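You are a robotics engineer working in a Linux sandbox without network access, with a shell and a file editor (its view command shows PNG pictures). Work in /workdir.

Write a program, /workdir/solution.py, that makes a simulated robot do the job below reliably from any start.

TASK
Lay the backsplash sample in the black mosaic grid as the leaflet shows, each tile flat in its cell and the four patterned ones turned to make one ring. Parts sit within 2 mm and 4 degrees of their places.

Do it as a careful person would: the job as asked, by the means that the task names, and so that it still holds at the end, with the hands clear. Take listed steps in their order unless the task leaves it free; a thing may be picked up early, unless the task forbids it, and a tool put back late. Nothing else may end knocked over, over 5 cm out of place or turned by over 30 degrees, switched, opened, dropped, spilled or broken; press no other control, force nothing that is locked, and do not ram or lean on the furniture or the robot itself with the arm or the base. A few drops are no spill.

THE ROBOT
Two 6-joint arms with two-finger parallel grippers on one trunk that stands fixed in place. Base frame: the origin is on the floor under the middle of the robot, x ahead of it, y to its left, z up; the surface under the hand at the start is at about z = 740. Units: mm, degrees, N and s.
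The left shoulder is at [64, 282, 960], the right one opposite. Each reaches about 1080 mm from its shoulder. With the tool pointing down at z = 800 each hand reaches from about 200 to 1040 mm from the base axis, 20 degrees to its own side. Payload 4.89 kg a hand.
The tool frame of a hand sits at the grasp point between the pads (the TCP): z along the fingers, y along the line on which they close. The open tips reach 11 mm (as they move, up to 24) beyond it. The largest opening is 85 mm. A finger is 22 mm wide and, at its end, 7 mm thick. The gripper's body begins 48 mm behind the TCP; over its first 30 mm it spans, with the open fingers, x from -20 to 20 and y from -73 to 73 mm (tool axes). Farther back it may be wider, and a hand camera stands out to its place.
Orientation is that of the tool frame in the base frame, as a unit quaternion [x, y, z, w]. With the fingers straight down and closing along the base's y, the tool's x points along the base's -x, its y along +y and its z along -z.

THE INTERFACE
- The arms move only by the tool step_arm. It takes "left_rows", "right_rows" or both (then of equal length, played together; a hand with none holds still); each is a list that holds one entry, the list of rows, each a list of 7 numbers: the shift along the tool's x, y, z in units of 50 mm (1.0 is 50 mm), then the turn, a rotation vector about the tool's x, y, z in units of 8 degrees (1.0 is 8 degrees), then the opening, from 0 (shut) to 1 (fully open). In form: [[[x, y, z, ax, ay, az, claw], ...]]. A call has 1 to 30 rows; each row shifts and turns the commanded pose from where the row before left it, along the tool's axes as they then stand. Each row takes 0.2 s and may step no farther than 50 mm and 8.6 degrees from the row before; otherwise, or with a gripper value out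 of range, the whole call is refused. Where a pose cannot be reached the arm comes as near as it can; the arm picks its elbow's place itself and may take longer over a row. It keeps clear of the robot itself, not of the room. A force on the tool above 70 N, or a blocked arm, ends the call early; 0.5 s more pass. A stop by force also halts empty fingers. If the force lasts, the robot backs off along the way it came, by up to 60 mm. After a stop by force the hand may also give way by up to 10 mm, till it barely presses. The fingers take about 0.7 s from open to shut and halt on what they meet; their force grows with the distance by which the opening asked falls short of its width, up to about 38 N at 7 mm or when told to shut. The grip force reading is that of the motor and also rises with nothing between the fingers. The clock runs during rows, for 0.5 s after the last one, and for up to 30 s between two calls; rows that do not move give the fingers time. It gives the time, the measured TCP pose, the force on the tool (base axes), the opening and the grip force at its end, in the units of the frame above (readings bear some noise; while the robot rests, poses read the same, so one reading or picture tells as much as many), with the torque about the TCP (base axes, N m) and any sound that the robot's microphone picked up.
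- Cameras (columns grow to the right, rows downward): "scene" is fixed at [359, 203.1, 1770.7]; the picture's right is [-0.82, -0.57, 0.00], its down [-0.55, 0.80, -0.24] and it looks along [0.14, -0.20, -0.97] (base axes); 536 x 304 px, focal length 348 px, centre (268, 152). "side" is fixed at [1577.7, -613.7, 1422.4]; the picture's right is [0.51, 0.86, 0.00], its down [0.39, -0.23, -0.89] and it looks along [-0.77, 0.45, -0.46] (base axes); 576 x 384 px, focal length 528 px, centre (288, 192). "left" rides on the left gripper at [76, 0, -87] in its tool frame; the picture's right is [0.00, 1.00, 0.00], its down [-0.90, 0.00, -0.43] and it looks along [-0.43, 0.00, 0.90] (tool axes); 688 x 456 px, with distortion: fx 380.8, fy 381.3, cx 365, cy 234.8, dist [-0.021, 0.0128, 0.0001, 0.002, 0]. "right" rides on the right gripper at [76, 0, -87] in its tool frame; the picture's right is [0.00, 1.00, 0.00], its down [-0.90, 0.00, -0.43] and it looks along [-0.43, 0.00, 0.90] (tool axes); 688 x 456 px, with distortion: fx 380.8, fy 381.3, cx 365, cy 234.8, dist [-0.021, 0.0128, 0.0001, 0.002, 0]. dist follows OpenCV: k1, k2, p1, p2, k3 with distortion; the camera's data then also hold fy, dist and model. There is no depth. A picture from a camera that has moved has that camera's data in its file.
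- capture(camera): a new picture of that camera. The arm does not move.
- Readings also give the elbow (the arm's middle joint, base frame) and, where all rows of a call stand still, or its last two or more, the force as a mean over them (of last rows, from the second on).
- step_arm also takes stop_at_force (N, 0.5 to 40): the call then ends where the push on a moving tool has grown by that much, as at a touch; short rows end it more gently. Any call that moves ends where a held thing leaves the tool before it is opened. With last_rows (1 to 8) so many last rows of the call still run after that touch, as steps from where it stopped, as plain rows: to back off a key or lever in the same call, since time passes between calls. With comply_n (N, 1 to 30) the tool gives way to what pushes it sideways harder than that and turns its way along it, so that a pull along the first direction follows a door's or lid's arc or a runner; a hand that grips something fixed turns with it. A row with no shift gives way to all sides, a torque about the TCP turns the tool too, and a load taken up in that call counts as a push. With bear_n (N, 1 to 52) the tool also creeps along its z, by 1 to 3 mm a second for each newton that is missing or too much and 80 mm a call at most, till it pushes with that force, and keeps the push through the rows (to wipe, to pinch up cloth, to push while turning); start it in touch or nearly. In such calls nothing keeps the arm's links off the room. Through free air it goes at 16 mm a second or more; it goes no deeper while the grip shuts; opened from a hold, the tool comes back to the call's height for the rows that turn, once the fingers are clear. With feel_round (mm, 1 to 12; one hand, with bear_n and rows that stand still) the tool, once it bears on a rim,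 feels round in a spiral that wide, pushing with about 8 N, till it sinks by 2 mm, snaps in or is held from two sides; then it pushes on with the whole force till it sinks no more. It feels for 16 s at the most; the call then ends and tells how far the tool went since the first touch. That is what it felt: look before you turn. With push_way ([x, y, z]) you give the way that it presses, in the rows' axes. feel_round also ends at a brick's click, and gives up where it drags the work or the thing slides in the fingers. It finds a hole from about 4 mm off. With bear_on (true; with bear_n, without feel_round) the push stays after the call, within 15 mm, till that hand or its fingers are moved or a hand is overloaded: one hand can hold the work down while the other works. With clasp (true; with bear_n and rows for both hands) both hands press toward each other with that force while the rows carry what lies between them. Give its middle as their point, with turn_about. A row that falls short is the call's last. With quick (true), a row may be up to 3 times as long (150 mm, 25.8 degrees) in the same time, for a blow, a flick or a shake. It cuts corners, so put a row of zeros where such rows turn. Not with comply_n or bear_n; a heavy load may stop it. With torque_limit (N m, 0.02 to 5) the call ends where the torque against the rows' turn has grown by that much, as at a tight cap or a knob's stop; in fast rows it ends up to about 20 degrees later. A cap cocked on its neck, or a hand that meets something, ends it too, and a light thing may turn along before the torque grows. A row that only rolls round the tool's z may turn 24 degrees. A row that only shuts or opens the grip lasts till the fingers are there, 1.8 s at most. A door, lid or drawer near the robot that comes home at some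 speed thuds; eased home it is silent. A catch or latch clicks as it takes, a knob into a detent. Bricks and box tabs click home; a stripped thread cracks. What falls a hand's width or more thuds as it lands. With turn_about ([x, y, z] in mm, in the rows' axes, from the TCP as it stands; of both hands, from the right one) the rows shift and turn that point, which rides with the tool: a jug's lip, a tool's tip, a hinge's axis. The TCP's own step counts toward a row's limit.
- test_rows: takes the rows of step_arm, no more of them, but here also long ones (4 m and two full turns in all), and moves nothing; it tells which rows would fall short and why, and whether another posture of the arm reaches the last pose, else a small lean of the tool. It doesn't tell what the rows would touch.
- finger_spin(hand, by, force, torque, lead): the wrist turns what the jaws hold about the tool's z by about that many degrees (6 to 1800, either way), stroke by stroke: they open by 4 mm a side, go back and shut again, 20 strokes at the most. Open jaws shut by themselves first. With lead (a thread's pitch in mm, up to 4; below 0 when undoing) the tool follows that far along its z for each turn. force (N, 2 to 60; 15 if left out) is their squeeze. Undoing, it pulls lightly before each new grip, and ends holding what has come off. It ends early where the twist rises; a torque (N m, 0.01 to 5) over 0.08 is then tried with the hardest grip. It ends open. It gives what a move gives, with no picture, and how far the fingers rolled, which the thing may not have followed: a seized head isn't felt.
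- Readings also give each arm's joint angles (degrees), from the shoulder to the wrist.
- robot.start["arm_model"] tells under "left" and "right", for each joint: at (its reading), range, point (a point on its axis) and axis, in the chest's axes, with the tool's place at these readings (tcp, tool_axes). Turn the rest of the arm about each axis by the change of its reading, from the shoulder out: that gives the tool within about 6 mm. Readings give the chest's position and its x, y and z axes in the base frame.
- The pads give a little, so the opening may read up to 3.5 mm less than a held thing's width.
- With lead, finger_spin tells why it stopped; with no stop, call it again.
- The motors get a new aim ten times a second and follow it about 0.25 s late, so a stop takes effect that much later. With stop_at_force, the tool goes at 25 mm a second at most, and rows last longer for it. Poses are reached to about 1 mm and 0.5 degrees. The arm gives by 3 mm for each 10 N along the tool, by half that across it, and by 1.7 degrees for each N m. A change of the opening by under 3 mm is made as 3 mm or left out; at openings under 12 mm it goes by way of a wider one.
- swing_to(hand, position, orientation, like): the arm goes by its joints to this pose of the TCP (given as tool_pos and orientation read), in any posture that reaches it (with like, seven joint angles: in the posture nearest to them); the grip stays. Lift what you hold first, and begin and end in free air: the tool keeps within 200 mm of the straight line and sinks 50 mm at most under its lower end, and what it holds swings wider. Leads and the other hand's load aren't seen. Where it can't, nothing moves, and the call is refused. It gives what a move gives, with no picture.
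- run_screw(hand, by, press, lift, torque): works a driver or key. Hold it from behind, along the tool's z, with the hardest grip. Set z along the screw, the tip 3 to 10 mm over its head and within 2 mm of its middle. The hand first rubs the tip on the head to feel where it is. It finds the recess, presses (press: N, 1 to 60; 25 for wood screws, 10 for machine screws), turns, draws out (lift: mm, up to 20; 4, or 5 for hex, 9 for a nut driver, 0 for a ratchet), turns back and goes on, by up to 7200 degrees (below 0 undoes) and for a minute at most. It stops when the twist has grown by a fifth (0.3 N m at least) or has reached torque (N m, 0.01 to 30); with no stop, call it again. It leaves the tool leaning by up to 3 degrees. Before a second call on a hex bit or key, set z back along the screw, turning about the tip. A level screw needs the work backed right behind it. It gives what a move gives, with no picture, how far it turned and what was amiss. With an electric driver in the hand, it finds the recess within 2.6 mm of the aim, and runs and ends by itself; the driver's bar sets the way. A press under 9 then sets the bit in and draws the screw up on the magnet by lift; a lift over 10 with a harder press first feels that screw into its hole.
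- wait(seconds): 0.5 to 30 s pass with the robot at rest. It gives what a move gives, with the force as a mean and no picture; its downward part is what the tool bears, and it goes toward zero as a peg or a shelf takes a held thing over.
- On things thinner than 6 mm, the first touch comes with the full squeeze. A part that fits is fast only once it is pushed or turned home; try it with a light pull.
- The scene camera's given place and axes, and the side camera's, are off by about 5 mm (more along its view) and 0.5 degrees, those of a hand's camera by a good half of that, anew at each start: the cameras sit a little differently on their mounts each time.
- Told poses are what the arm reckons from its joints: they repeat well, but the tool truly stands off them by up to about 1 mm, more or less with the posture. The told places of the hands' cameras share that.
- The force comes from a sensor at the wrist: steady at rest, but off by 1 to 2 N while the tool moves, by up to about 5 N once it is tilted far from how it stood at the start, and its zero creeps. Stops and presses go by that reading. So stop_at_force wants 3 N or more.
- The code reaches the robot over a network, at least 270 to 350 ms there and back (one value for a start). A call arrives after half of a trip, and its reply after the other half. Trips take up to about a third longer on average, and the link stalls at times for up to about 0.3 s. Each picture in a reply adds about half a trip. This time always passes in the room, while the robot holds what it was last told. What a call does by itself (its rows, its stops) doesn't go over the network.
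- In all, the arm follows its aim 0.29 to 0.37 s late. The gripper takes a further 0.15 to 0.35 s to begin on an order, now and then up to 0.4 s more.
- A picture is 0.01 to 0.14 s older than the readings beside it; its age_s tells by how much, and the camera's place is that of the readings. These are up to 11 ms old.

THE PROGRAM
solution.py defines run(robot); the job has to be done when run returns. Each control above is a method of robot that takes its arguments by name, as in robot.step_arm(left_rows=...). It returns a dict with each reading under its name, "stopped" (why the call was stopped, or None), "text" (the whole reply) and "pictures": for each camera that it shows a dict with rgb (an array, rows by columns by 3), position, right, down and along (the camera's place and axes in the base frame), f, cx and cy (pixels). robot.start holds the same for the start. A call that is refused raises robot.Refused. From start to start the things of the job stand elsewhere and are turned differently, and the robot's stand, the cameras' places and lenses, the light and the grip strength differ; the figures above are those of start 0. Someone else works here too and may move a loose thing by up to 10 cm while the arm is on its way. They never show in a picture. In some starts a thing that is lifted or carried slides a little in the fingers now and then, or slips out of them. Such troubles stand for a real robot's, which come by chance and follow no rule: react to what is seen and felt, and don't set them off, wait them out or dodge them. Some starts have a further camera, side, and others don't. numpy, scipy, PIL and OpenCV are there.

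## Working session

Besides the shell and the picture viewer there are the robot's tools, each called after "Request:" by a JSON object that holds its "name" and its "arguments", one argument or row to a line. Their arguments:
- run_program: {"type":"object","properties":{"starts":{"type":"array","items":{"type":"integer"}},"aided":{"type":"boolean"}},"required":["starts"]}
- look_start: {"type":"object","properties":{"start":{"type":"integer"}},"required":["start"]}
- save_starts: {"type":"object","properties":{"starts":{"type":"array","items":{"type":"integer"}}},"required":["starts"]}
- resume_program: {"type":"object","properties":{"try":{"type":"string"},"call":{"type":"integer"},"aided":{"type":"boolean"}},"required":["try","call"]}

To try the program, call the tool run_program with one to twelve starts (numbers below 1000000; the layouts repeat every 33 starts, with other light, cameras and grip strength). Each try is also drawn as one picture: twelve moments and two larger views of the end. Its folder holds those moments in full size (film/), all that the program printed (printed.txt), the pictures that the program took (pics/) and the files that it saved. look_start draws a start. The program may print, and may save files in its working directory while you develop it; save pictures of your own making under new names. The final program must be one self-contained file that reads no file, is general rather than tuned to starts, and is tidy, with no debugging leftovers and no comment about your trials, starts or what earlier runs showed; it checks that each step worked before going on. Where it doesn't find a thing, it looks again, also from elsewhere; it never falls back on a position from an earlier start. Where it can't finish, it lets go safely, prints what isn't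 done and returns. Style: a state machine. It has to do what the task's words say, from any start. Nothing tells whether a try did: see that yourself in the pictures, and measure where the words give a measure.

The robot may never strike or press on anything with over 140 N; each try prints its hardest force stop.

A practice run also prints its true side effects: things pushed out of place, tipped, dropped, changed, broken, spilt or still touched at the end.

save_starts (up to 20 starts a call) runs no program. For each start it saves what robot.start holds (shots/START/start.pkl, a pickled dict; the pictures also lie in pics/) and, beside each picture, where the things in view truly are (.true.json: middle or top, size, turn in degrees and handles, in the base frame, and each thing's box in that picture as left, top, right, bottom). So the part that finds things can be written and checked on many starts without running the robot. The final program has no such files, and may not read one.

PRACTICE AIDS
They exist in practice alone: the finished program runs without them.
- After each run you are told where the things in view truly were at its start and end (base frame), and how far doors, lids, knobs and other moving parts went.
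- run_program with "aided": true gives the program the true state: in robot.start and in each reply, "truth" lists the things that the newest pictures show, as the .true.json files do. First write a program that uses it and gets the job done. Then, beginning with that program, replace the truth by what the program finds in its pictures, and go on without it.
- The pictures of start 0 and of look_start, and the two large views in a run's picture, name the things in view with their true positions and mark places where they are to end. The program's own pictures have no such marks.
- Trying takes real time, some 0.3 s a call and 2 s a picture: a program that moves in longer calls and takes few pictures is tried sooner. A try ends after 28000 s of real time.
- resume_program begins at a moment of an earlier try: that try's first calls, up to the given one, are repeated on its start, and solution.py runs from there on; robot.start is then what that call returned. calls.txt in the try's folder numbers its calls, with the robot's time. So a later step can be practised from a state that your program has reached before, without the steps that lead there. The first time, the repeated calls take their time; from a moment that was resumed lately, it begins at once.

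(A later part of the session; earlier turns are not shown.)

```bash
cd /workdir/dev; wc -l parts/* wrap.py; cat parts/10_base.py parts/20_view.py
```

```text
   178 parts/10_base.py
   201 parts/20_view.py
   192 parts/30_find.py
   129 parts/40_room.py
   281 parts/45_world.py
   219 parts/50_arm.py
   409 parts/60_plan.py
   436 parts/70_job.py
    97 wrap.py
  2142 total
"""Lays the backsplash sample in the mosaic grid, in the leaflet's order.

Lengths are in mm and angles in radians. A pose of a tile or of the grid is
[x, y, z, roll, pitch, yaw] of its middle in the base frame.
"""
import itertools
from dataclasses import dataclass, replace
from functools import partial

import cv2
import numpy as np
from scipy import ndimage
from scipy.optimize import linear_sum_assignment
from scipy.spatial import ConvexHull
from scipy.spatial.transform import Rotation

DEG = np.pi / 180
UP = np.array([0.0, 0.0, 1.0])

# ---------------------------------------------------------------- the things

TABLE_Z = 740.0
GRID_SIZE = np.array([236.0, 276.0, 20.0])
GRID_Z = TABLE_Z + GRID_SIZE[2] / 2
GRID_FLOOR = 5.0        # heights over the grid's middle
GRID_RIDGE = 9.0
GRID_PLATE = 2.0
RIB_FOOT = 1.55         # half widths of a rib
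RIB_CREST = 0.4


@dataclass(frozen=True)
class Kind:
    name: str
    colour: str
    size: tuple
    rounding: float
    turns: int          # in how many ways it looks the same from above


PATTERNED = Kind("patterned", "white", (48.0, 48.0, 10.0), 1.5, 1)
WHITE = Kind("long white", "white", (100.0, 48.0, 10.0), 1.5, 2)
GREEN = Kind("green", "green", (48.0, 48.0, 10.0), 1.5, 4)
LINER = Kind("blue liner", "blue", (100.0, 16.0, 16.0), 3.0, 2)
KINDS = (PATTERNED, WHITE, GREEN, LINER)
DOT_RADIUS, ARC_RADIUS, ARC_WIDTH = 13.7, 34.8, 16.4    # the pattern, from its yellow corner

# The leaflet's steps: kind, x, y and yaw in the grid. A patterned tile has its
# yellow corner at its own (-x, -y), so these yaws turn the arcs into one ring.
PLAN = (
    [(PATTERNED, 26 * sx, 26 * sy, q * 90 * DEG)
     for q, (sx, sy) in enumerate([(1, 1), (-1, 1), (-1, -1), (1, -1)])]
    + [(WHITE, 0, 78 * s, 0.0) for s in (1, -1)]
    + [(WHITE, 78 * s, 0, 90 * DEG) for s in (1, -1)]
    + [(GREEN, 78 * sx, 78 * sy, 0.0) for sx in (1, -1) for sy in (1, -1)]
    + [(LINER, 52 * sx, 114 * sy, 0.0) for sx in (1, -1) for sy in (1, -1)]
)

RIBS = (
    [((104 * s, -124), (104 * s, 124)) for s in (1, -1)]
    + [((52 * s, -104), (52 * s, 104)) for s in (1, -1)]
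    + [((0, 104 * s), (0, 124 * s)) for s in (1, -1)]
    + [((-104, y * s), (104, y * s)) for y in (52, 104, 124) for s in (1, -1)]
    + [((0, -52), (0, 52)), ((-52, 0), (52, 0))]
)

# ------------------------------------------------------------------ geometry


def unit(v):
    v = np.asarray(v, float)
    return v / np.maximum(np.linalg.norm(v, axis=-1, keepdims=True), 1e-12)


def wrap(angle, period=2 * np.pi):
    return (angle + period / 2) % period - period / 2


def heading(angle):
    return np.stack([np.cos(angle), np.sin(angle)], -1)


def turned(xy, angle):
    xy = np.asarray(xy, float)
    c, s = np.cos(angle), np.sin(angle)
    return np.stack([c * xy[..., 0] - s * xy[..., 1], s * xy[..., 0] + c * xy[..., 1]], -1)


def frame_of(pose):
    """The 4 x 4 matrix of a pose."""
    frame = np.eye(4)
    frame[:3, :3] = Rotation.from_euler("xyz", pose[3:6]).as_matrix()
    frame[:3, 3] = pose[:3]
    return frame


def pose_of(frame):
    return np.r_[frame[:3, 3], Rotation.from_matrix(frame[:3, :3]).as_euler("xyz")]


def apply(frame, points):
    return points @ frame[:3, :3].T + frame[:3, 3]


def box(frame, size, centre=(0, 0, 0)):
    """A solid that can hide things from a camera."""
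    return frame @ frame_of([*centre, 0, 0, 0]), np.asarray(size, float) / 2


def outline(xy, yaw, size, step=4.0):
    """Points round a rectangle."""
    a, b = size[0] / 2, size[1] / 2
    corners = np.array([(a, b), (-a, b), (-a, -b), (a, -b), (a, b)])
    points = [np.linspace(p, q, int(np.linalg.norm(q - p) / step) + 2)
              for p, q in zip(corners, corners[1:])]
    return np.asarray(xy[:2]) + turned(np.vstack(points), yaw)


def patch(xs, ys, step=2.0):
    """Points that cover a rectangle between these bounds."""
    axes = [np.linspace(a, b, int(abs(b - a) / step) + 2) for a, b in (xs, ys)]
    return np.stack(np.meshgrid(*axes), -1).reshape(-1, 2)


def gap_to(points, pose, size):
    """How far the points lie outside a rectangle (negative inside)."""
    over = np.abs(turned(points - pose[:2], -pose[5])) - np.asarray(size[:2]) / 2
    return np.linalg.norm(np.maximum(over, 0), axis=-1) + np.minimum(over.max(-1), 0)


def rib_distance(xy):
    """How far points of the grid lie from the nearest rib's middle line."""
    return np.min([gap_to(xy - np.add(start, end) / 2, np.zeros(6), np.abs(np.subtract(end, start)))
                   for start, end in RIBS], 0)


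def seat_in_grid(cell):
    """The pose, in the grid's frame, of a tile that sits in a cell."""
    kind, x, y, yaw = PLAN[cell]
    return np.array([x, y, GRID_FLOOR + kind.size[2] / 2, 0, 0, yaw])


def misfit(kind, frame, seat):
    """How far a tile's corners are from those of its seat, whichever way round it may lie there."""
    x, y, _, _, _, yaw = pose_of(np.linalg.inv(seat) @ frame)
    corners = np.array([(1, 1), (1, -1), (-1, 1), (-1, -1)]) * kind.size[:2] / 2
    return np.abs(turned(corners, wrap(yaw, 2 * np.pi / kind.turns)) - corners + (x, y)).max()


def tip_length(width):
    """How far the finger tips reach beyond the TCP at an opening."""
    return np.interp(width, [0, 17, 34, 48, 60, 73, 85], [23.7, 23.8, 22.9, 21.2, 18.7, 15.3, 10.7])


def gripper_boxes(tool, width):
    tip, half = tip_length(width), width / 2
    boxes = []
    for s in (1, -1):
        boxes += [box(tool, (25, 9.5, 42), (0, s * (half + 3.7), tip - 20)),
                  box(tool, (19, 11, 30), (0, s * (half + 10), tip - 32)),
                  box(tool, (32, 30, 30), (0, s * (half + 18), tip - 55)),
                  box(tool, (40, 70, 30), (0, s * (half + 40), -54))]
    return boxes


def robust_solve(residuals, start, mean, sigma, scale, rounds=4):
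    """Least squares that disregards outliers, with a prior on every unknown."""
    x = np.array(start, float)
    steps = np.minimum(sigma, 1.0) * 1e-3
    for _ in range(rounds):
        r = residuals(x)
        slopes = np.stack([(residuals(x + d) - r) / s for d, s in zip(np.diag(steps), steps)], 1)
        weight = 1 / (1 + (r / scale) ** 2) ** 2 / max(scale, 1.0) ** 2
        normal = slopes.T @ (slopes * weight[:, None]) + np.diag(1 / sigma ** 2)
        x -= np.linalg.solve(normal, slopes.T @ (weight * r) + (x - mean) / sigma ** 2)
    return x, np.sqrt(np.diag(np.linalg.inv(normal)))


# -------------------------------------------------------------------- seeing

GLINT = 0.07    # the share of a tile's rounded edge that only mirrors its surroundings


def camera_frame(picture):
    frame = np.eye(4)
    axes = np.array([picture["right"], picture["down"], picture["along"]], float).T
    frame[:3, :3] = Rotation.from_matrix(axes).as_matrix()
    frame[:3, 3] = picture["position"]
    return frame


class View:
    """A picture with its camera; `mount` corrects the camera's told place."""

    def __init__(self, picture, mount=np.zeros(6), tool=None, width=85.0, bench=None):
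        self.rgb = np.asarray(picture["rgb"], np.float32)
        self.grey = self.rgb.mean(2)
        self.focal = np.array([picture["f"], picture.get("fy", picture["f"])], float)
        self.centre = np.array([picture["cx"], picture["cy"]], float) - 0.5
        self.dist = np.array(picture.get("dist", np.zeros(5)), float)
        self.told = camera_frame(picture)
        self.tool, self.bench = tool, bench
        self.blockers = [] if tool is None else gripper_boxes(tool, width)
        self.remount(mount)

    def remount(self, mount):
        self.frame = self.told @ frame_of(mount)

    @property
    def eye(self):
        return self.frame[:3, 3]

    def depth(self, points):
        return (points - self.eye) @ self.frame[:3, 2]

    def project(self, points):
        local = (points - self.eye) @ self.frame[:3, :3]
        z = np.maximum(local[..., 2], 1e-3)
        x, y = np.clip(local[..., 0] / z, -3, 3), np.clip(local[..., 1] / z, -3, 3)
        k1, k2, p1, p2, k3 = self.dist
        r = x * x + y * y
        radial = 1 + r * (k1 + r * (k2 + r * k3))
        bent = np.stack([x * radial + 2 * p1 * x * y + p2 * (r + 2 * x * x),
                         y * radial + 2 * p2 * x * y + p1 * (r + 2 * y * y)], -1)
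        return bent * self.focal + self.centre

    def rays(self, pixels):
        """Directions through the pixels, each one mm deep."""
        matrix = np.array([[self.focal[0], 0, self.centre[0]], [0, self.focal[1], self.centre[1]], [0, 0, 1]])
        flat = cv2.undistortPoints(np.asarray(pixels, float).reshape(-1, 1, 2), matrix, self.dist)[:, 0]
        return np.c_[flat, np.ones(len(flat))] @ self.frame[:3, :3].T

    def sees(self, points, others=(), border=4):
        """Which points lie in the picture and behind none of the solids."""
        pixels = self.project(points)
        limit = np.array(self.grey.shape[::-1]) - 1 - border
        seen = (pixels >= border).all(-1) & (pixels <= limit).all(-1) & (self.depth(points) > 20)
        for frame, half in itertools.chain(self.blockers, others):
            origin = (self.eye - frame[:3, 3]) @ frame[:3, :3]
            way = (points[seen] - self.eye) @ frame[:3, :3] + 1e-9
            a, b = (-half - origin) / way, (half - origin) / way
            enter, leave = np.minimum(a, b).max(-1), np.maximum(a, b).min(-1)
            seen[seen] = (enter > leave) | (enter > 1) | (leave < 0)
        return seen

    def sample(self, image, pixels):
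        pixels = np.asarray(pixels, np.float32)
        return cv2.remap(image, pixels[..., 0], pixels[..., 1], cv2.INTER_LINEAR,
                         borderMode=cv2.BORDER_REPLICATE)


@dataclass
class Edges:
    """Points of a body's outline with the lines on which a picture shows them."""
    view: View
    points: np.ndarray
    found: np.ndarray
    normals: np.ndarray
    sought: int

    def misses(self, frame):
        return ((self.view.project(apply(frame, self.points)) - self.found) * self.normals).sum(-1)


def trace(view, frame, contour, contrast, reach, others):
    """Looks across a predicted outline for the nearest clear edge.

    The contour gives points, tangents and outward directions in the body's
    frame; `contrast` turns colour profiles into edge strengths (1 is clear).
    """
    points, tangents, outward = contour
    seen = view.sees(apply(frame, points), others) & view.sees(apply(frame, points + outward + 0.5 * UP), others)
    points, tangents, outward = points[seen], tangents[seen], outward[seen]
    if len(points) == 0:
        return Edges(view, points, points[:, :2], points[:, :2], 0)
    at = view.project(apply(frame, points))
    along = unit(view.project(apply(frame, points + tangents)) - at)
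    normals = along[:, ::-1] * [1, -1]
    normals *= np.sign(((view.project(apply(frame, points + outward)) - at) * normals).sum(-1))[:, None]
    offsets = np.arange(-reach - 1.5, reach + 1.6, 0.5)
    across = at[:, None] + offsets[:, None] * normals[:, None]
    profiles = np.mean([view.sample(view.rgb, across + k * along[:, None]) for k in (-1.5, 0, 1.5)], 0)
    strength = contrast(profiles[:, :-4], profiles[:, 4:])
    offsets = offsets[2:-2]
    middle = strength[:, 1:-1]
    peaks = (middle >= strength[:, :-2]) & (middle > strength[:, 2:]) & (middle > 1)
    merit = np.where(peaks, np.sqrt(np.abs(middle)) * np.exp(-0.5 * (offsets[1:-1] / reach) ** 2), 0)
    rows, best = np.flatnonzero(merit.max(1) > 0), merit.argmax(1) + 1
    before, top, after = (strength[rows, best[rows] + k] for k in (-1, 0, 1))
    shift = offsets[best[rows]] + 0.25 * (before - after) / (before - 2 * top + after)
    return Edges(view, points[rows], at[rows] + shift[:, None] * normals[rows], normals[rows], len(points))


@dataclass
class Fit:
    frame: np.ndarray
    spread: np.ndarray
    support: int        # outline points that the pictures bear out
    share: float        # of those in sight
    edges: list

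    @property
    def pose(self):
        return pose_of(self.frame)


def fit_outline(views, contour_for, contrast, guess, sigma, slack, others=()):
    """Moves a body from a guessed frame, by about `slack` mm at most, till its outline meets the pictures'."""
    sigma, shift = np.array(sigma, float), np.zeros(6)

    def misses(x):
        return np.concatenate([e.misses(guess @ frame_of(x)) for e in edges])

    for share in (1, 0.6, 0.35, 0, 0):
        frame, edges, scale = guess @ frame_of(shift), [], 0
        for view in views:
            eye = (view.eye - frame[:3, 3]) @ frame[:3, :3]
            reach = max(2.0, round(share * slack * view.focal[0] / np.linalg.norm(eye)))
            edges.append(trace(view, frame, contour_for(eye), contrast, reach, others))
            scale = max(scale, reach * 0.5)
        if sum(len(e.points) for e in edges) < 8:
            return Fit(guess, sigma, 0, 0.0, [])
        shift, spread = robust_solve(misses, shift, np.zeros(6), sigma, scale, rounds=3)
    support = int((np.abs(misses(shift)) < 1.0).sum())
    return Fit(guess @ frame_of(shift), spread, support, support / sum(e.sought for e in edges), edges)


def joined(contours):
    return tuple(np.vstack(parts) for parts in zip(*contours))


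def line_contour(start, end, count, trim, side, profile, eye):
    """One side of a long straight body: of its cross-section's corners, given
    as (outward, up), the one that stands out farthest as seen from the eye."""
    start, end = np.array([*start, 0.0]), np.array([*end, 0.0])
    tangent, length = unit(end - start), np.linalg.norm(end - start)
    outward = side * np.array([tangent[1], -tangent[0], 0])
    eye_out, eye_up = (eye - start) @ outward, eye[2]
    out, up = max(profile, key=lambda c: (c[0] - eye_out) / (eye_up - c[1]))
    points = start + np.linspace(trim, length - trim, count)[:, None] * tangent + out * outward + up * UP
    return points, np.tile(tangent, (count, 1)), np.tile(outward, (count, 1))


def rim_contour(size, count, trim, profile, eye):
    """The four sides of a rectangular body."""
    a, b = size[0] / 2, size[1] / 2
    corners = [(a, b), (-a, b), (-a, -b), (a, -b), (a, b)]
    return joined(line_contour(start, end, count, trim, 1, profile, eye) for start, end in zip(corners, corners[1:]))


def tile_contour(kind, eye):
    r, c = kind.rounding, kind.size[2] / 2
    profile = [(r * (np.cos(t) - 1 - GLINT), s * (c - r + r * np.sin(t)))
               for s in (1, -1) for t in np.linspace(0, np.pi / 2, 7)]
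    return rim_contour(kind.size, 8 if kind is LINER else 18, r + 1.5, profile, eye)


def grid_contour(filled, eye):
    """The grid's rim and its ribs; in filled cells, the upper edges of the tiles in place of the ribs."""
    profile = [(RIB_FOOT, GRID_FLOOR), (RIB_CREST, GRID_RIDGE)]
    ribs = joined(line_contour(start, end, int(np.hypot(*np.subtract(end, start)) / 5) - 1, 5.0, side, profile, eye)
                  for start, end in RIBS for side in (1, -1))
    parts = [rim_contour(GRID_SIZE, 62, 5.0, [(0, -GRID_SIZE[2] / 2), (0, GRID_PLATE)], eye)]
    for cell in filled:
        kind, pose = PLAN[cell][0], seat_in_grid(cell)
        bare = gap_to(ribs[0][:, :2] + 2 * ribs[2][:, :2], pose, kind.size) > 1
        ribs = tuple(part[bare] for part in ribs)
        frame = frame_of(pose)
        points, tangents, outward = tile_contour(kind, (eye - pose[:3]) @ frame[:3, :3])
        upper = np.flatnonzero(points[:, 2] > 0)[::1 if kind is LINER else 2]
        parts.append((apply(frame, points[upper]), tangents[upper] @ frame[:3, :3].T, -outward[upper] @ frame[:3, :3].T))
    return joined([ribs, *parts])


def dark_to_light(inner, outer):
    inner, outer = inner.mean(-1), outer.mean(-1)
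    return (outer - inner) / 7.0 * (outer > 1.15 * inner)
```

```bash
cd /workdir/dev; cat parts/30_find.py parts/40_room.py
```

```text
def colour_change(inner, outer):
    level = (inner + outer).mean(1, keepdims=True) / 2 + 10
    change = (outer - inner) / level
    light = change.mean(-1)
    tint = np.linalg.norm(change - light[..., None], axis=-1)
    return np.hypot(light / 0.12, tint / 0.05)


def blue_to_other(inner, outer):
    def blueness(rgb):
        rest = rgb[..., :2].max(-1)
        return np.tanh(10 * (rgb[..., 2] - rest) / (rgb[..., 2] + rest + 20))

    return (blueness(inner) - blueness(outer)) / 0.45


def colour_ends(kind, inner, outer):
    """An edge only where a tile's own colour gives way to the grid's greys."""
    level = (inner + outer).mean((1, 2))[:, None] / 2 + 10
    if kind.colour == "white":
        drop = (inner - outer).mean(-1)
        if kind is PATTERNED:
            drop += np.ptp(inner, axis=-1) - np.ptp(outer, axis=-1)
        return drop / level / 0.12
    tint = (-0.5, 1, -0.5) if kind is GREEN else (-0.5, -0.5, 1)
    return (inner - outer) @ tint / level / 0.06 * ramp(outer @ tint / (outer.mean(-1) + 10), 0.45, 0.2)


def fit_tile(views, kind, guess, sigma, slack, others=(), contrast=None):
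    contrast = contrast or (blue_to_other if kind is LINER else colour_change)
    return fit_outline(views, partial(tile_contour, kind), contrast, guess, sigma, slack, others)


def best_fit(fits, enough=0.9):
    """The first of the fits that no later one clearly betters."""
    best = None
    for fit in fits:
        if best is None or fit.share > best.share + 0.04:
            best = fit
        if best.share > enough:
            break
    return best


def fit_grid(views, pose, slack, others=(), loose=1.0, filled=()):
    sigma = [slack, slack, 0.4 * loose, 0.15 * DEG * loose, 0.15 * DEG * loose, slack / 150]
    level = frame_of([pose[0], pose[1], GRID_Z, 0, 0, pose[5]])
    return fit_outline(views, partial(grid_contour, filled), dark_to_light, level, sigma, slack, others)


def solve_mount(fits):
    """The error of a hand camera's told place, from its pictures of one unmoved grid."""
    edges = [fit.edges[0] for fit in fits]
    x, y, _, _, _, yaw = fits[0].pose

    def misses(unknowns):
        for e in edges:
            e.view.remount(unknowns[:6])
        return np.concatenate([e.misses(frame_of(unknowns[6:])) for e in edges])

    mean = np.r_[np.zeros(6), x, y, GRID_Z, 0, 0, yaw]
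    sigma = np.array([0.6, 0.6, 0.8, 0.002, 0.002, 0.002, 10, 10, 0.02, 1e-4, 1e-4, 0.1])
    solution = robust_solve(misses, mean, mean, sigma, 6.0)[0]
    solution = robust_solve(misses, solution, mean, sigma, 1.5, rounds=6)[0]
    return solution[:6], solution[6:], np.median(np.abs(misses(solution)))


def bench_colour(view, grid):
    """The colour of the bench round the grid in this picture, if enough of it shows."""
    ring = np.vstack([outline(grid, grid[5], GRID_SIZE[:2] + more) for more in (40, 80, 120)])
    ring = np.c_[ring, np.full(len(ring), TABLE_Z)]
    ring = ring[view.sees(ring)]
    if len(ring) < 300:
        return None
    colours = view.sample(view.rgb, view.project(ring)[None])[0]
    tan = colours[:, 2] < 0.8 * colours[:, 0]
    return np.median(colours[tan], 0) if tan.mean() > 0.4 else None


def ramp(values, zero, one):
    return np.clip((values - zero) / (one - zero), 0, 1).astype(np.float32)


def shades_of(rgb, bench):
    """How much each spot looks like each colour, judged against the bench's."""
    logs = np.log(rgb + 8) - np.log(bench + 8)
    greener, bluer = logs[..., 1] - logs[..., 0] - 0.14, logs[..., 2] - logs[..., 0] - 0.39
    light = logs.mean(-1)
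    return {
        "white": ramp(np.hypot(2 * greener, bluer), 0.3, 0.15) * ramp(light, 0.05, 0.25),
        "green": ramp(np.minimum(greener - 0.55 * bluer, greener), 0.04, 0.16) * ramp(light, -1.0, -0.7),
        "blue": ramp(np.minimum(bluer - greener, bluer), 0.05, 0.22) * ramp(light, -1.2, -0.9),
        "yellow": ramp(bluer, -0.55, -0.9),
        "bench": ramp(np.hypot(2 * (greener + 0.14), bluer + 0.39), 0.26, 0.14) * ramp(light, -0.9, -0.6),
    }


class Chart:
    """A picture redrawn as seen from straight above, true for things at height z."""

    def __init__(self, view, z, low, high, pitch, hidden=None, reach=1500.0):
        self.pitch, self.low = pitch, np.asarray(low, float)
        axes = [np.arange(a, b, pitch) for a, b in zip(low, high)]
        self.xy = np.stack(np.meshgrid(*axes, indexing="ij"), -1)
        points = np.dstack([self.xy, np.full(self.xy.shape[:2], z)])
        self.seen = view.sees(points, border=2) & (np.linalg.norm(points - view.eye, axis=-1) < reach)
        if hidden:
            self.seen &= ~hidden(view.eye, points)
        blur = max(0.5, 0.35 * pitch * view.focal[0] / (view.eye[2] - z))
        self.rgb = view.sample(cv2.GaussianBlur(view.rgb, (0, 0), blur), view.project(points))

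    def shades(self, bench):
        return {name: shade * self.seen for name, shade in shades_of(self.rgb, bench).items()}

    def at(self, layer, xy):
        """A layer's values at these places; 0 off the chart."""
        cells = (np.asarray(xy) - self.low) / self.pitch
        return ndimage.map_coordinates(layer.astype(np.float32), np.moveaxis(cells, -1, 0), order=1)

    def match(self, layers, stencil, radius, period, step):
        """For each spot, the best score of a stencil laid on it, and its yaw."""
        half = np.arange(-int(radius / self.pitch), int(radius / self.pitch) + 1) * self.pitch
        around = np.stack(np.meshgrid(half, half, indexing="ij"), -1)
        yaws = np.arange(0, period, step)
        scores = np.array([sum(cv2.filter2D(layers[name], -1, weights.astype(np.float32),
                                            borderType=cv2.BORDER_CONSTANT)
                               for name, weights in stencil(turned(around, -yaw)).items()) for yaw in yaws])
        return scores.max(0), yaws[scores.argmax(0)]


def evenly(weights):
    return weights / weights.sum()


def grid_stencil(xy):
    inside = -gap_to(xy, np.zeros(6), GRID_SIZE)
    rib = rib_distance(xy)
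    frame = (inside > 2) & (inside < 14)
    lines = ramp(rib, 5, 1) * (inside > 18)
    light = ((rib > 7) & (inside > 18), (inside < -4) & (inside > -16))
    return {"light": (evenly(light[0]) + evenly(light[1]) - evenly(frame) - evenly(lines)) / 2}


def find_grid(view, low, high):
    """The most grid-like place in a picture: its score and pose."""
    chart = Chart(view, GRID_Z + GRID_FLOOR, low, high, 4.0)
    logs = np.log(chart.rgb.mean(-1) + 8)
    seen = chart.seen.astype(np.float32)
    around = cv2.GaussianBlur(logs * seen, (0, 0), 3) / (cv2.GaussianBlur(seen, (0, 0), 3) + 1e-3)
    light = np.clip((logs - around) / 0.15, -1, 1) * seen
    scores, yaws = chart.match({"light": light}, grid_stencil, 204, np.pi, 2.5 * DEG)
    best = np.unravel_index(scores.argmax(), scores.shape)
    return scores[best], np.array([*chart.xy[best], GRID_Z, 0, 0, yaws[best]])


def tile_stencil(kind, xy):
    gap = gap_to(xy, np.zeros(6), kind.size)
    inside = ramp(gap, 1, -4)
    wide = 4.0 if kind is LINER else 0.0
    rim = evenly(ramp(gap - wide, 0, 5) * ramp(gap - wide, 11, 8))
    if kind is not PATTERNED:
        return {kind.colour: evenly(inside) - rim}
    radius = np.linalg.norm(xy + np.array(kind.size[:2]) / 2, axis=-1)
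    arc = np.abs(radius - ARC_RADIUS) - ARC_WIDTH / 2
    white = evenly(inside * ramp(np.minimum(arc, radius - DOT_RADIUS), -1, 2))
    blue, yellow = evenly(inside * ramp(arc, 1, -2)), evenly(inside * ramp(radius - DOT_RADIUS, 1, -2))
    return {"white": 0.45 * white - 0.2 * blue - 0.3 * rim, "blue": 0.45 * blue - 0.3 * white - 0.3 * rim,
            "yellow": 0.2 * yellow}


def lying(kind, xy, yaw):
    """The pose of a tile that lies on the bench."""
    return np.array([xy[0], xy[1], TABLE_Z + kind.size[2] / 2, 0, 0, yaw])


def spot_tiles(chart, shades, kinds=KINDS, least=0.55):
    """Rough places of the tiles in a chart, the clearest first: score, kind and pose."""
    found = []
    for kind in kinds:
        scores, yaws = chart.match(shades, partial(tile_stencil, kind), np.hypot(*kind.size[:2]) / 2 + 12,
                                   2 * np.pi / kind.turns, (5 if kind.size[0] > 60 else 7.5) * DEG)
        peaks = (scores > least) & (scores == ndimage.maximum_filter(scores, int(30 / chart.pitch)))
        found += [(score, kind, lying(kind, xy, yaw))
                  for score, xy, yaw in zip(scores[peaks], chart.xy[peaks], yaws[peaks])]
    kept = []
    for score, kind, pose in sorted(found, key=lambda f: -f[0]):
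        core = outline(pose, pose[5], np.array(kind.size[:2]) / 2)
        if all(gap_to(core, other, k.size).min() > 0 for _, k, other in kept):
            kept.append((score, kind, pose))
    return kept


# ------------------------------------------------------------------ the room

AREA_LOW, AREA_HIGH = np.array([170.0, -700.0]), np.array([1370.0, 700.0])


def stereo_points(first, *others):
    """Points of whatever shows edges in neighbouring pictures, by a sweep in depth."""
    height, width = first.grey.shape
    pixels = np.stack(np.meshgrid(np.arange(width), np.arange(height)), -1).astype(float)
    rays = first.rays(pixels.reshape(-1, 2)).reshape(height, width, 3)
    free = first.sees(first.eye + 300 * rays, border=6)

    def detail(view):
        smooth = cv2.GaussianBlur(view.grey, (0, 0), 0.8)
        return np.log(smooth + 20) - cv2.GaussianBlur(np.log(smooth + 20), (0, 0), 3.0)

    def window(image):
        return cv2.blur(image, (9, 9))

    own = detail(first)
    power = window(own * own)
    theirs = [np.dstack([detail(view), free]).astype(np.float32) for view in others]
    nearness = np.linspace(1 / 170, 1 / 3000, 200)
    coarse = rays[::4, ::4]
    spots = (pixels / 4).astype(np.float32)
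    scores = np.empty((len(nearness), height, width), np.float16)
    for k, near in enumerate(nearness):
        score = np.ones_like(own)
        for view, image in zip(others, theirs):
            where = first.sample(view.project(first.eye + coarse / near).astype(np.float32), spots)
            warped = cv2.remap(image, where, None, cv2.INTER_LINEAR)
            other, seen = cv2.split(warped)
            match = 2 * window(own * other) / (power + window(other * other) + 1e-5)
            score = np.minimum(score, np.where(seen > 0.99, match, 0.8))
        scores[k] = score
    best = scores.argmax(0)
    rows, cols = np.nonzero(free & (power > 0.025 ** 2) & (scores.max(0) > 0.62))
    curves, best = scores[:, rows, cols].astype(np.float32), np.clip(best[rows, cols], 1, len(nearness) - 2)
    away = np.abs(np.arange(len(nearness))[:, None] - best) > 4
    single = np.where(away, curves, -1).max(0) < curves.max(0) - 0.04
    before, top, after = (curves[best + k, np.arange(len(best))] for k in (-1, 0, 1))
    step = best + np.clip(0.5 * (before - after) / np.minimum(before - 2 * top + after, -1e-3), -0.5, 0.5)
    near = np.interp(step, np.arange(len(nearness)), nearness)
    return (first.eye + rays[rows, cols] / near[:, None])[single]


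def before_plain_bench(view, points):
    """Which points would stand where a picture shows nothing but bench."""
    logs = np.log(cv2.GaussianBlur(view.rgb, (0, 0), 1.0) + 8) - np.log(view.bench + 8)
    tan = np.hypot(2 * (logs[..., 1] - logs[..., 0]), logs[..., 2] - logs[..., 0]) < 0.16
    plain = ndimage.binary_erosion(tan & (logs.mean(-1) > -0.7), np.ones((7, 7)))
    found = view.sees(points)
    found[found] = plain[tuple(np.round(view.project(points[found])).astype(int).T[::-1])]
    return found


def trusted_points(clouds, views):
    """The stations' points that no picture belies and that are dense or seen from two stations."""
    low, high = np.r_[AREA_LOW, TABLE_Z + 26], np.r_[AREA_HIGH, TABLE_Z + 386]
    clouds = [cloud[((cloud > low) & (cloud < high)).all(1)] for cloud in clouds]
    for view in views:
        clouds = [cloud[~before_plain_bench(view, cloud)] for cloud in clouds]
    counts = np.array([np.histogramdd(cloud, np.round((high - low) / 10).astype(int), list(zip(low, high)))[0]
                       for cloud in clouds])

    def within(size):
        return ndimage.uniform_filter(counts, (1, size, size, size), mode="constant") * size ** 3

    trusted = ((within(3) > 5.5).sum(0) >= 2) | (within(5).max(0) > 320)
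    points = np.vstack(clouds)
    return points[trusted[tuple(((points - low) / 10).astype(int).T)]]


class Room:
    """What stands on and about the bench, as a map of heights."""

    PITCH, LAYER = 5.0, 10.0

    def __init__(self, points, grid, tiles=()):
        points = points[gap_to(points[:, :2], grid, GRID_SIZE) > np.where(points[:, 2] < TABLE_Z + 55, 12, 4)]
        for pose, size in tiles:
            points = points[(gap_to(points[:, :2], pose, size) > 12) | (points[:, 2] > TABLE_Z + 55)]
        axes = [np.arange(a, b, self.PITCH) for a, b in zip(AREA_LOW, AREA_HIGH + 1)]
        self.xy = np.stack(np.meshgrid(*axes, indexing="ij"), -1)
        top = np.zeros(self.xy.shape[:2])
        np.maximum.at(top, self.index(points), points[:, 2])
        top = ndimage.grey_closing(top, 7)
        top = np.minimum(top, ndimage.rank_filter(top, -16, 11) + 10)
        parts = ndimage.label(ndimage.binary_opening(top > 0, np.ones((3, 3))))[0]
        large = (parts > 0) & (np.bincount(parts.ravel())[parts] >= 20)
        self.top = top * ndimage.binary_dilation(large, np.ones((3, 3)))
        solid = self.top[..., None] + self.LAYER / 2 >= TABLE_Z + self.LAYER * np.arange(56)
        solid[0, 0, 0] = True
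        self.distance = ndimage.distance_transform_edt(~solid, (self.PITCH, self.PITCH, self.LAYER))
        self.inland = self.usable = np.zeros_like(top)

    def index(self, points):
        cells = np.round((points[..., :2] - AREA_LOW) / self.PITCH).astype(int)
        return tuple(np.moveaxis(np.clip(cells, 0, np.array(self.xy.shape[:2]) - 1), -1, 0))

    def room_round(self, points):
        """How far the points are from anything that stands there."""
        cells = (points - np.r_[AREA_LOW, TABLE_Z]) / (self.PITCH, self.PITCH, self.LAYER)
        return ndimage.map_coordinates(self.distance, np.moveaxis(cells, -1, 0), order=1, mode="nearest")

    def hidden(self, eye, points):
        """Which points have something standing between them and the eye."""
        top, hidden = ndimage.grey_dilation(self.top, 3), False
        for z in np.arange(TABLE_Z + 55, min(top.max(), eye[2]), 12):
            share = (z - points[..., 2:]) / (eye[2] - points[..., 2:])
            hidden = hidden | (top[self.index(points + share * (eye - points))] >= z)
        return hidden | np.zeros(points.shape[:-1], bool)

    def map_bench(self, views, things):
        """Notes how far each spot lies inside the bench's top, and inside the part in use."""
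        charts = [Chart(view, TABLE_Z, AREA_LOW, AREA_HIGH + 1, self.PITCH, self.hidden) for view in views]
        votes = sum(chart.shades(view.bench)["bench"] for chart, view in zip(charts, views))
        bench = votes > 0.5 * sum(chart.seen.astype(int) for chart in charts)
        for pose, size in things:
            bench |= gap_to(self.xy, pose, size) < 3
        bench = ndimage.binary_closing(ndimage.binary_opening(bench), iterations=4) & (self.top == 0)
        parts = ndimage.label(bench)[0]
        bench = parts == parts[self.index(things[0][0])]
        sides = ConvexHull(np.vstack([outline(pose, pose[5], size) for pose, size in things])).equations
        in_use = (self.xy @ sides[:, :2].T + sides[:, 2]).max(-1) < 12
        self.inland = ndimage.distance_transform_edt(bench) * self.PITCH
        self.usable = ndimage.distance_transform_edt(bench & in_use) * self.PITCH
```

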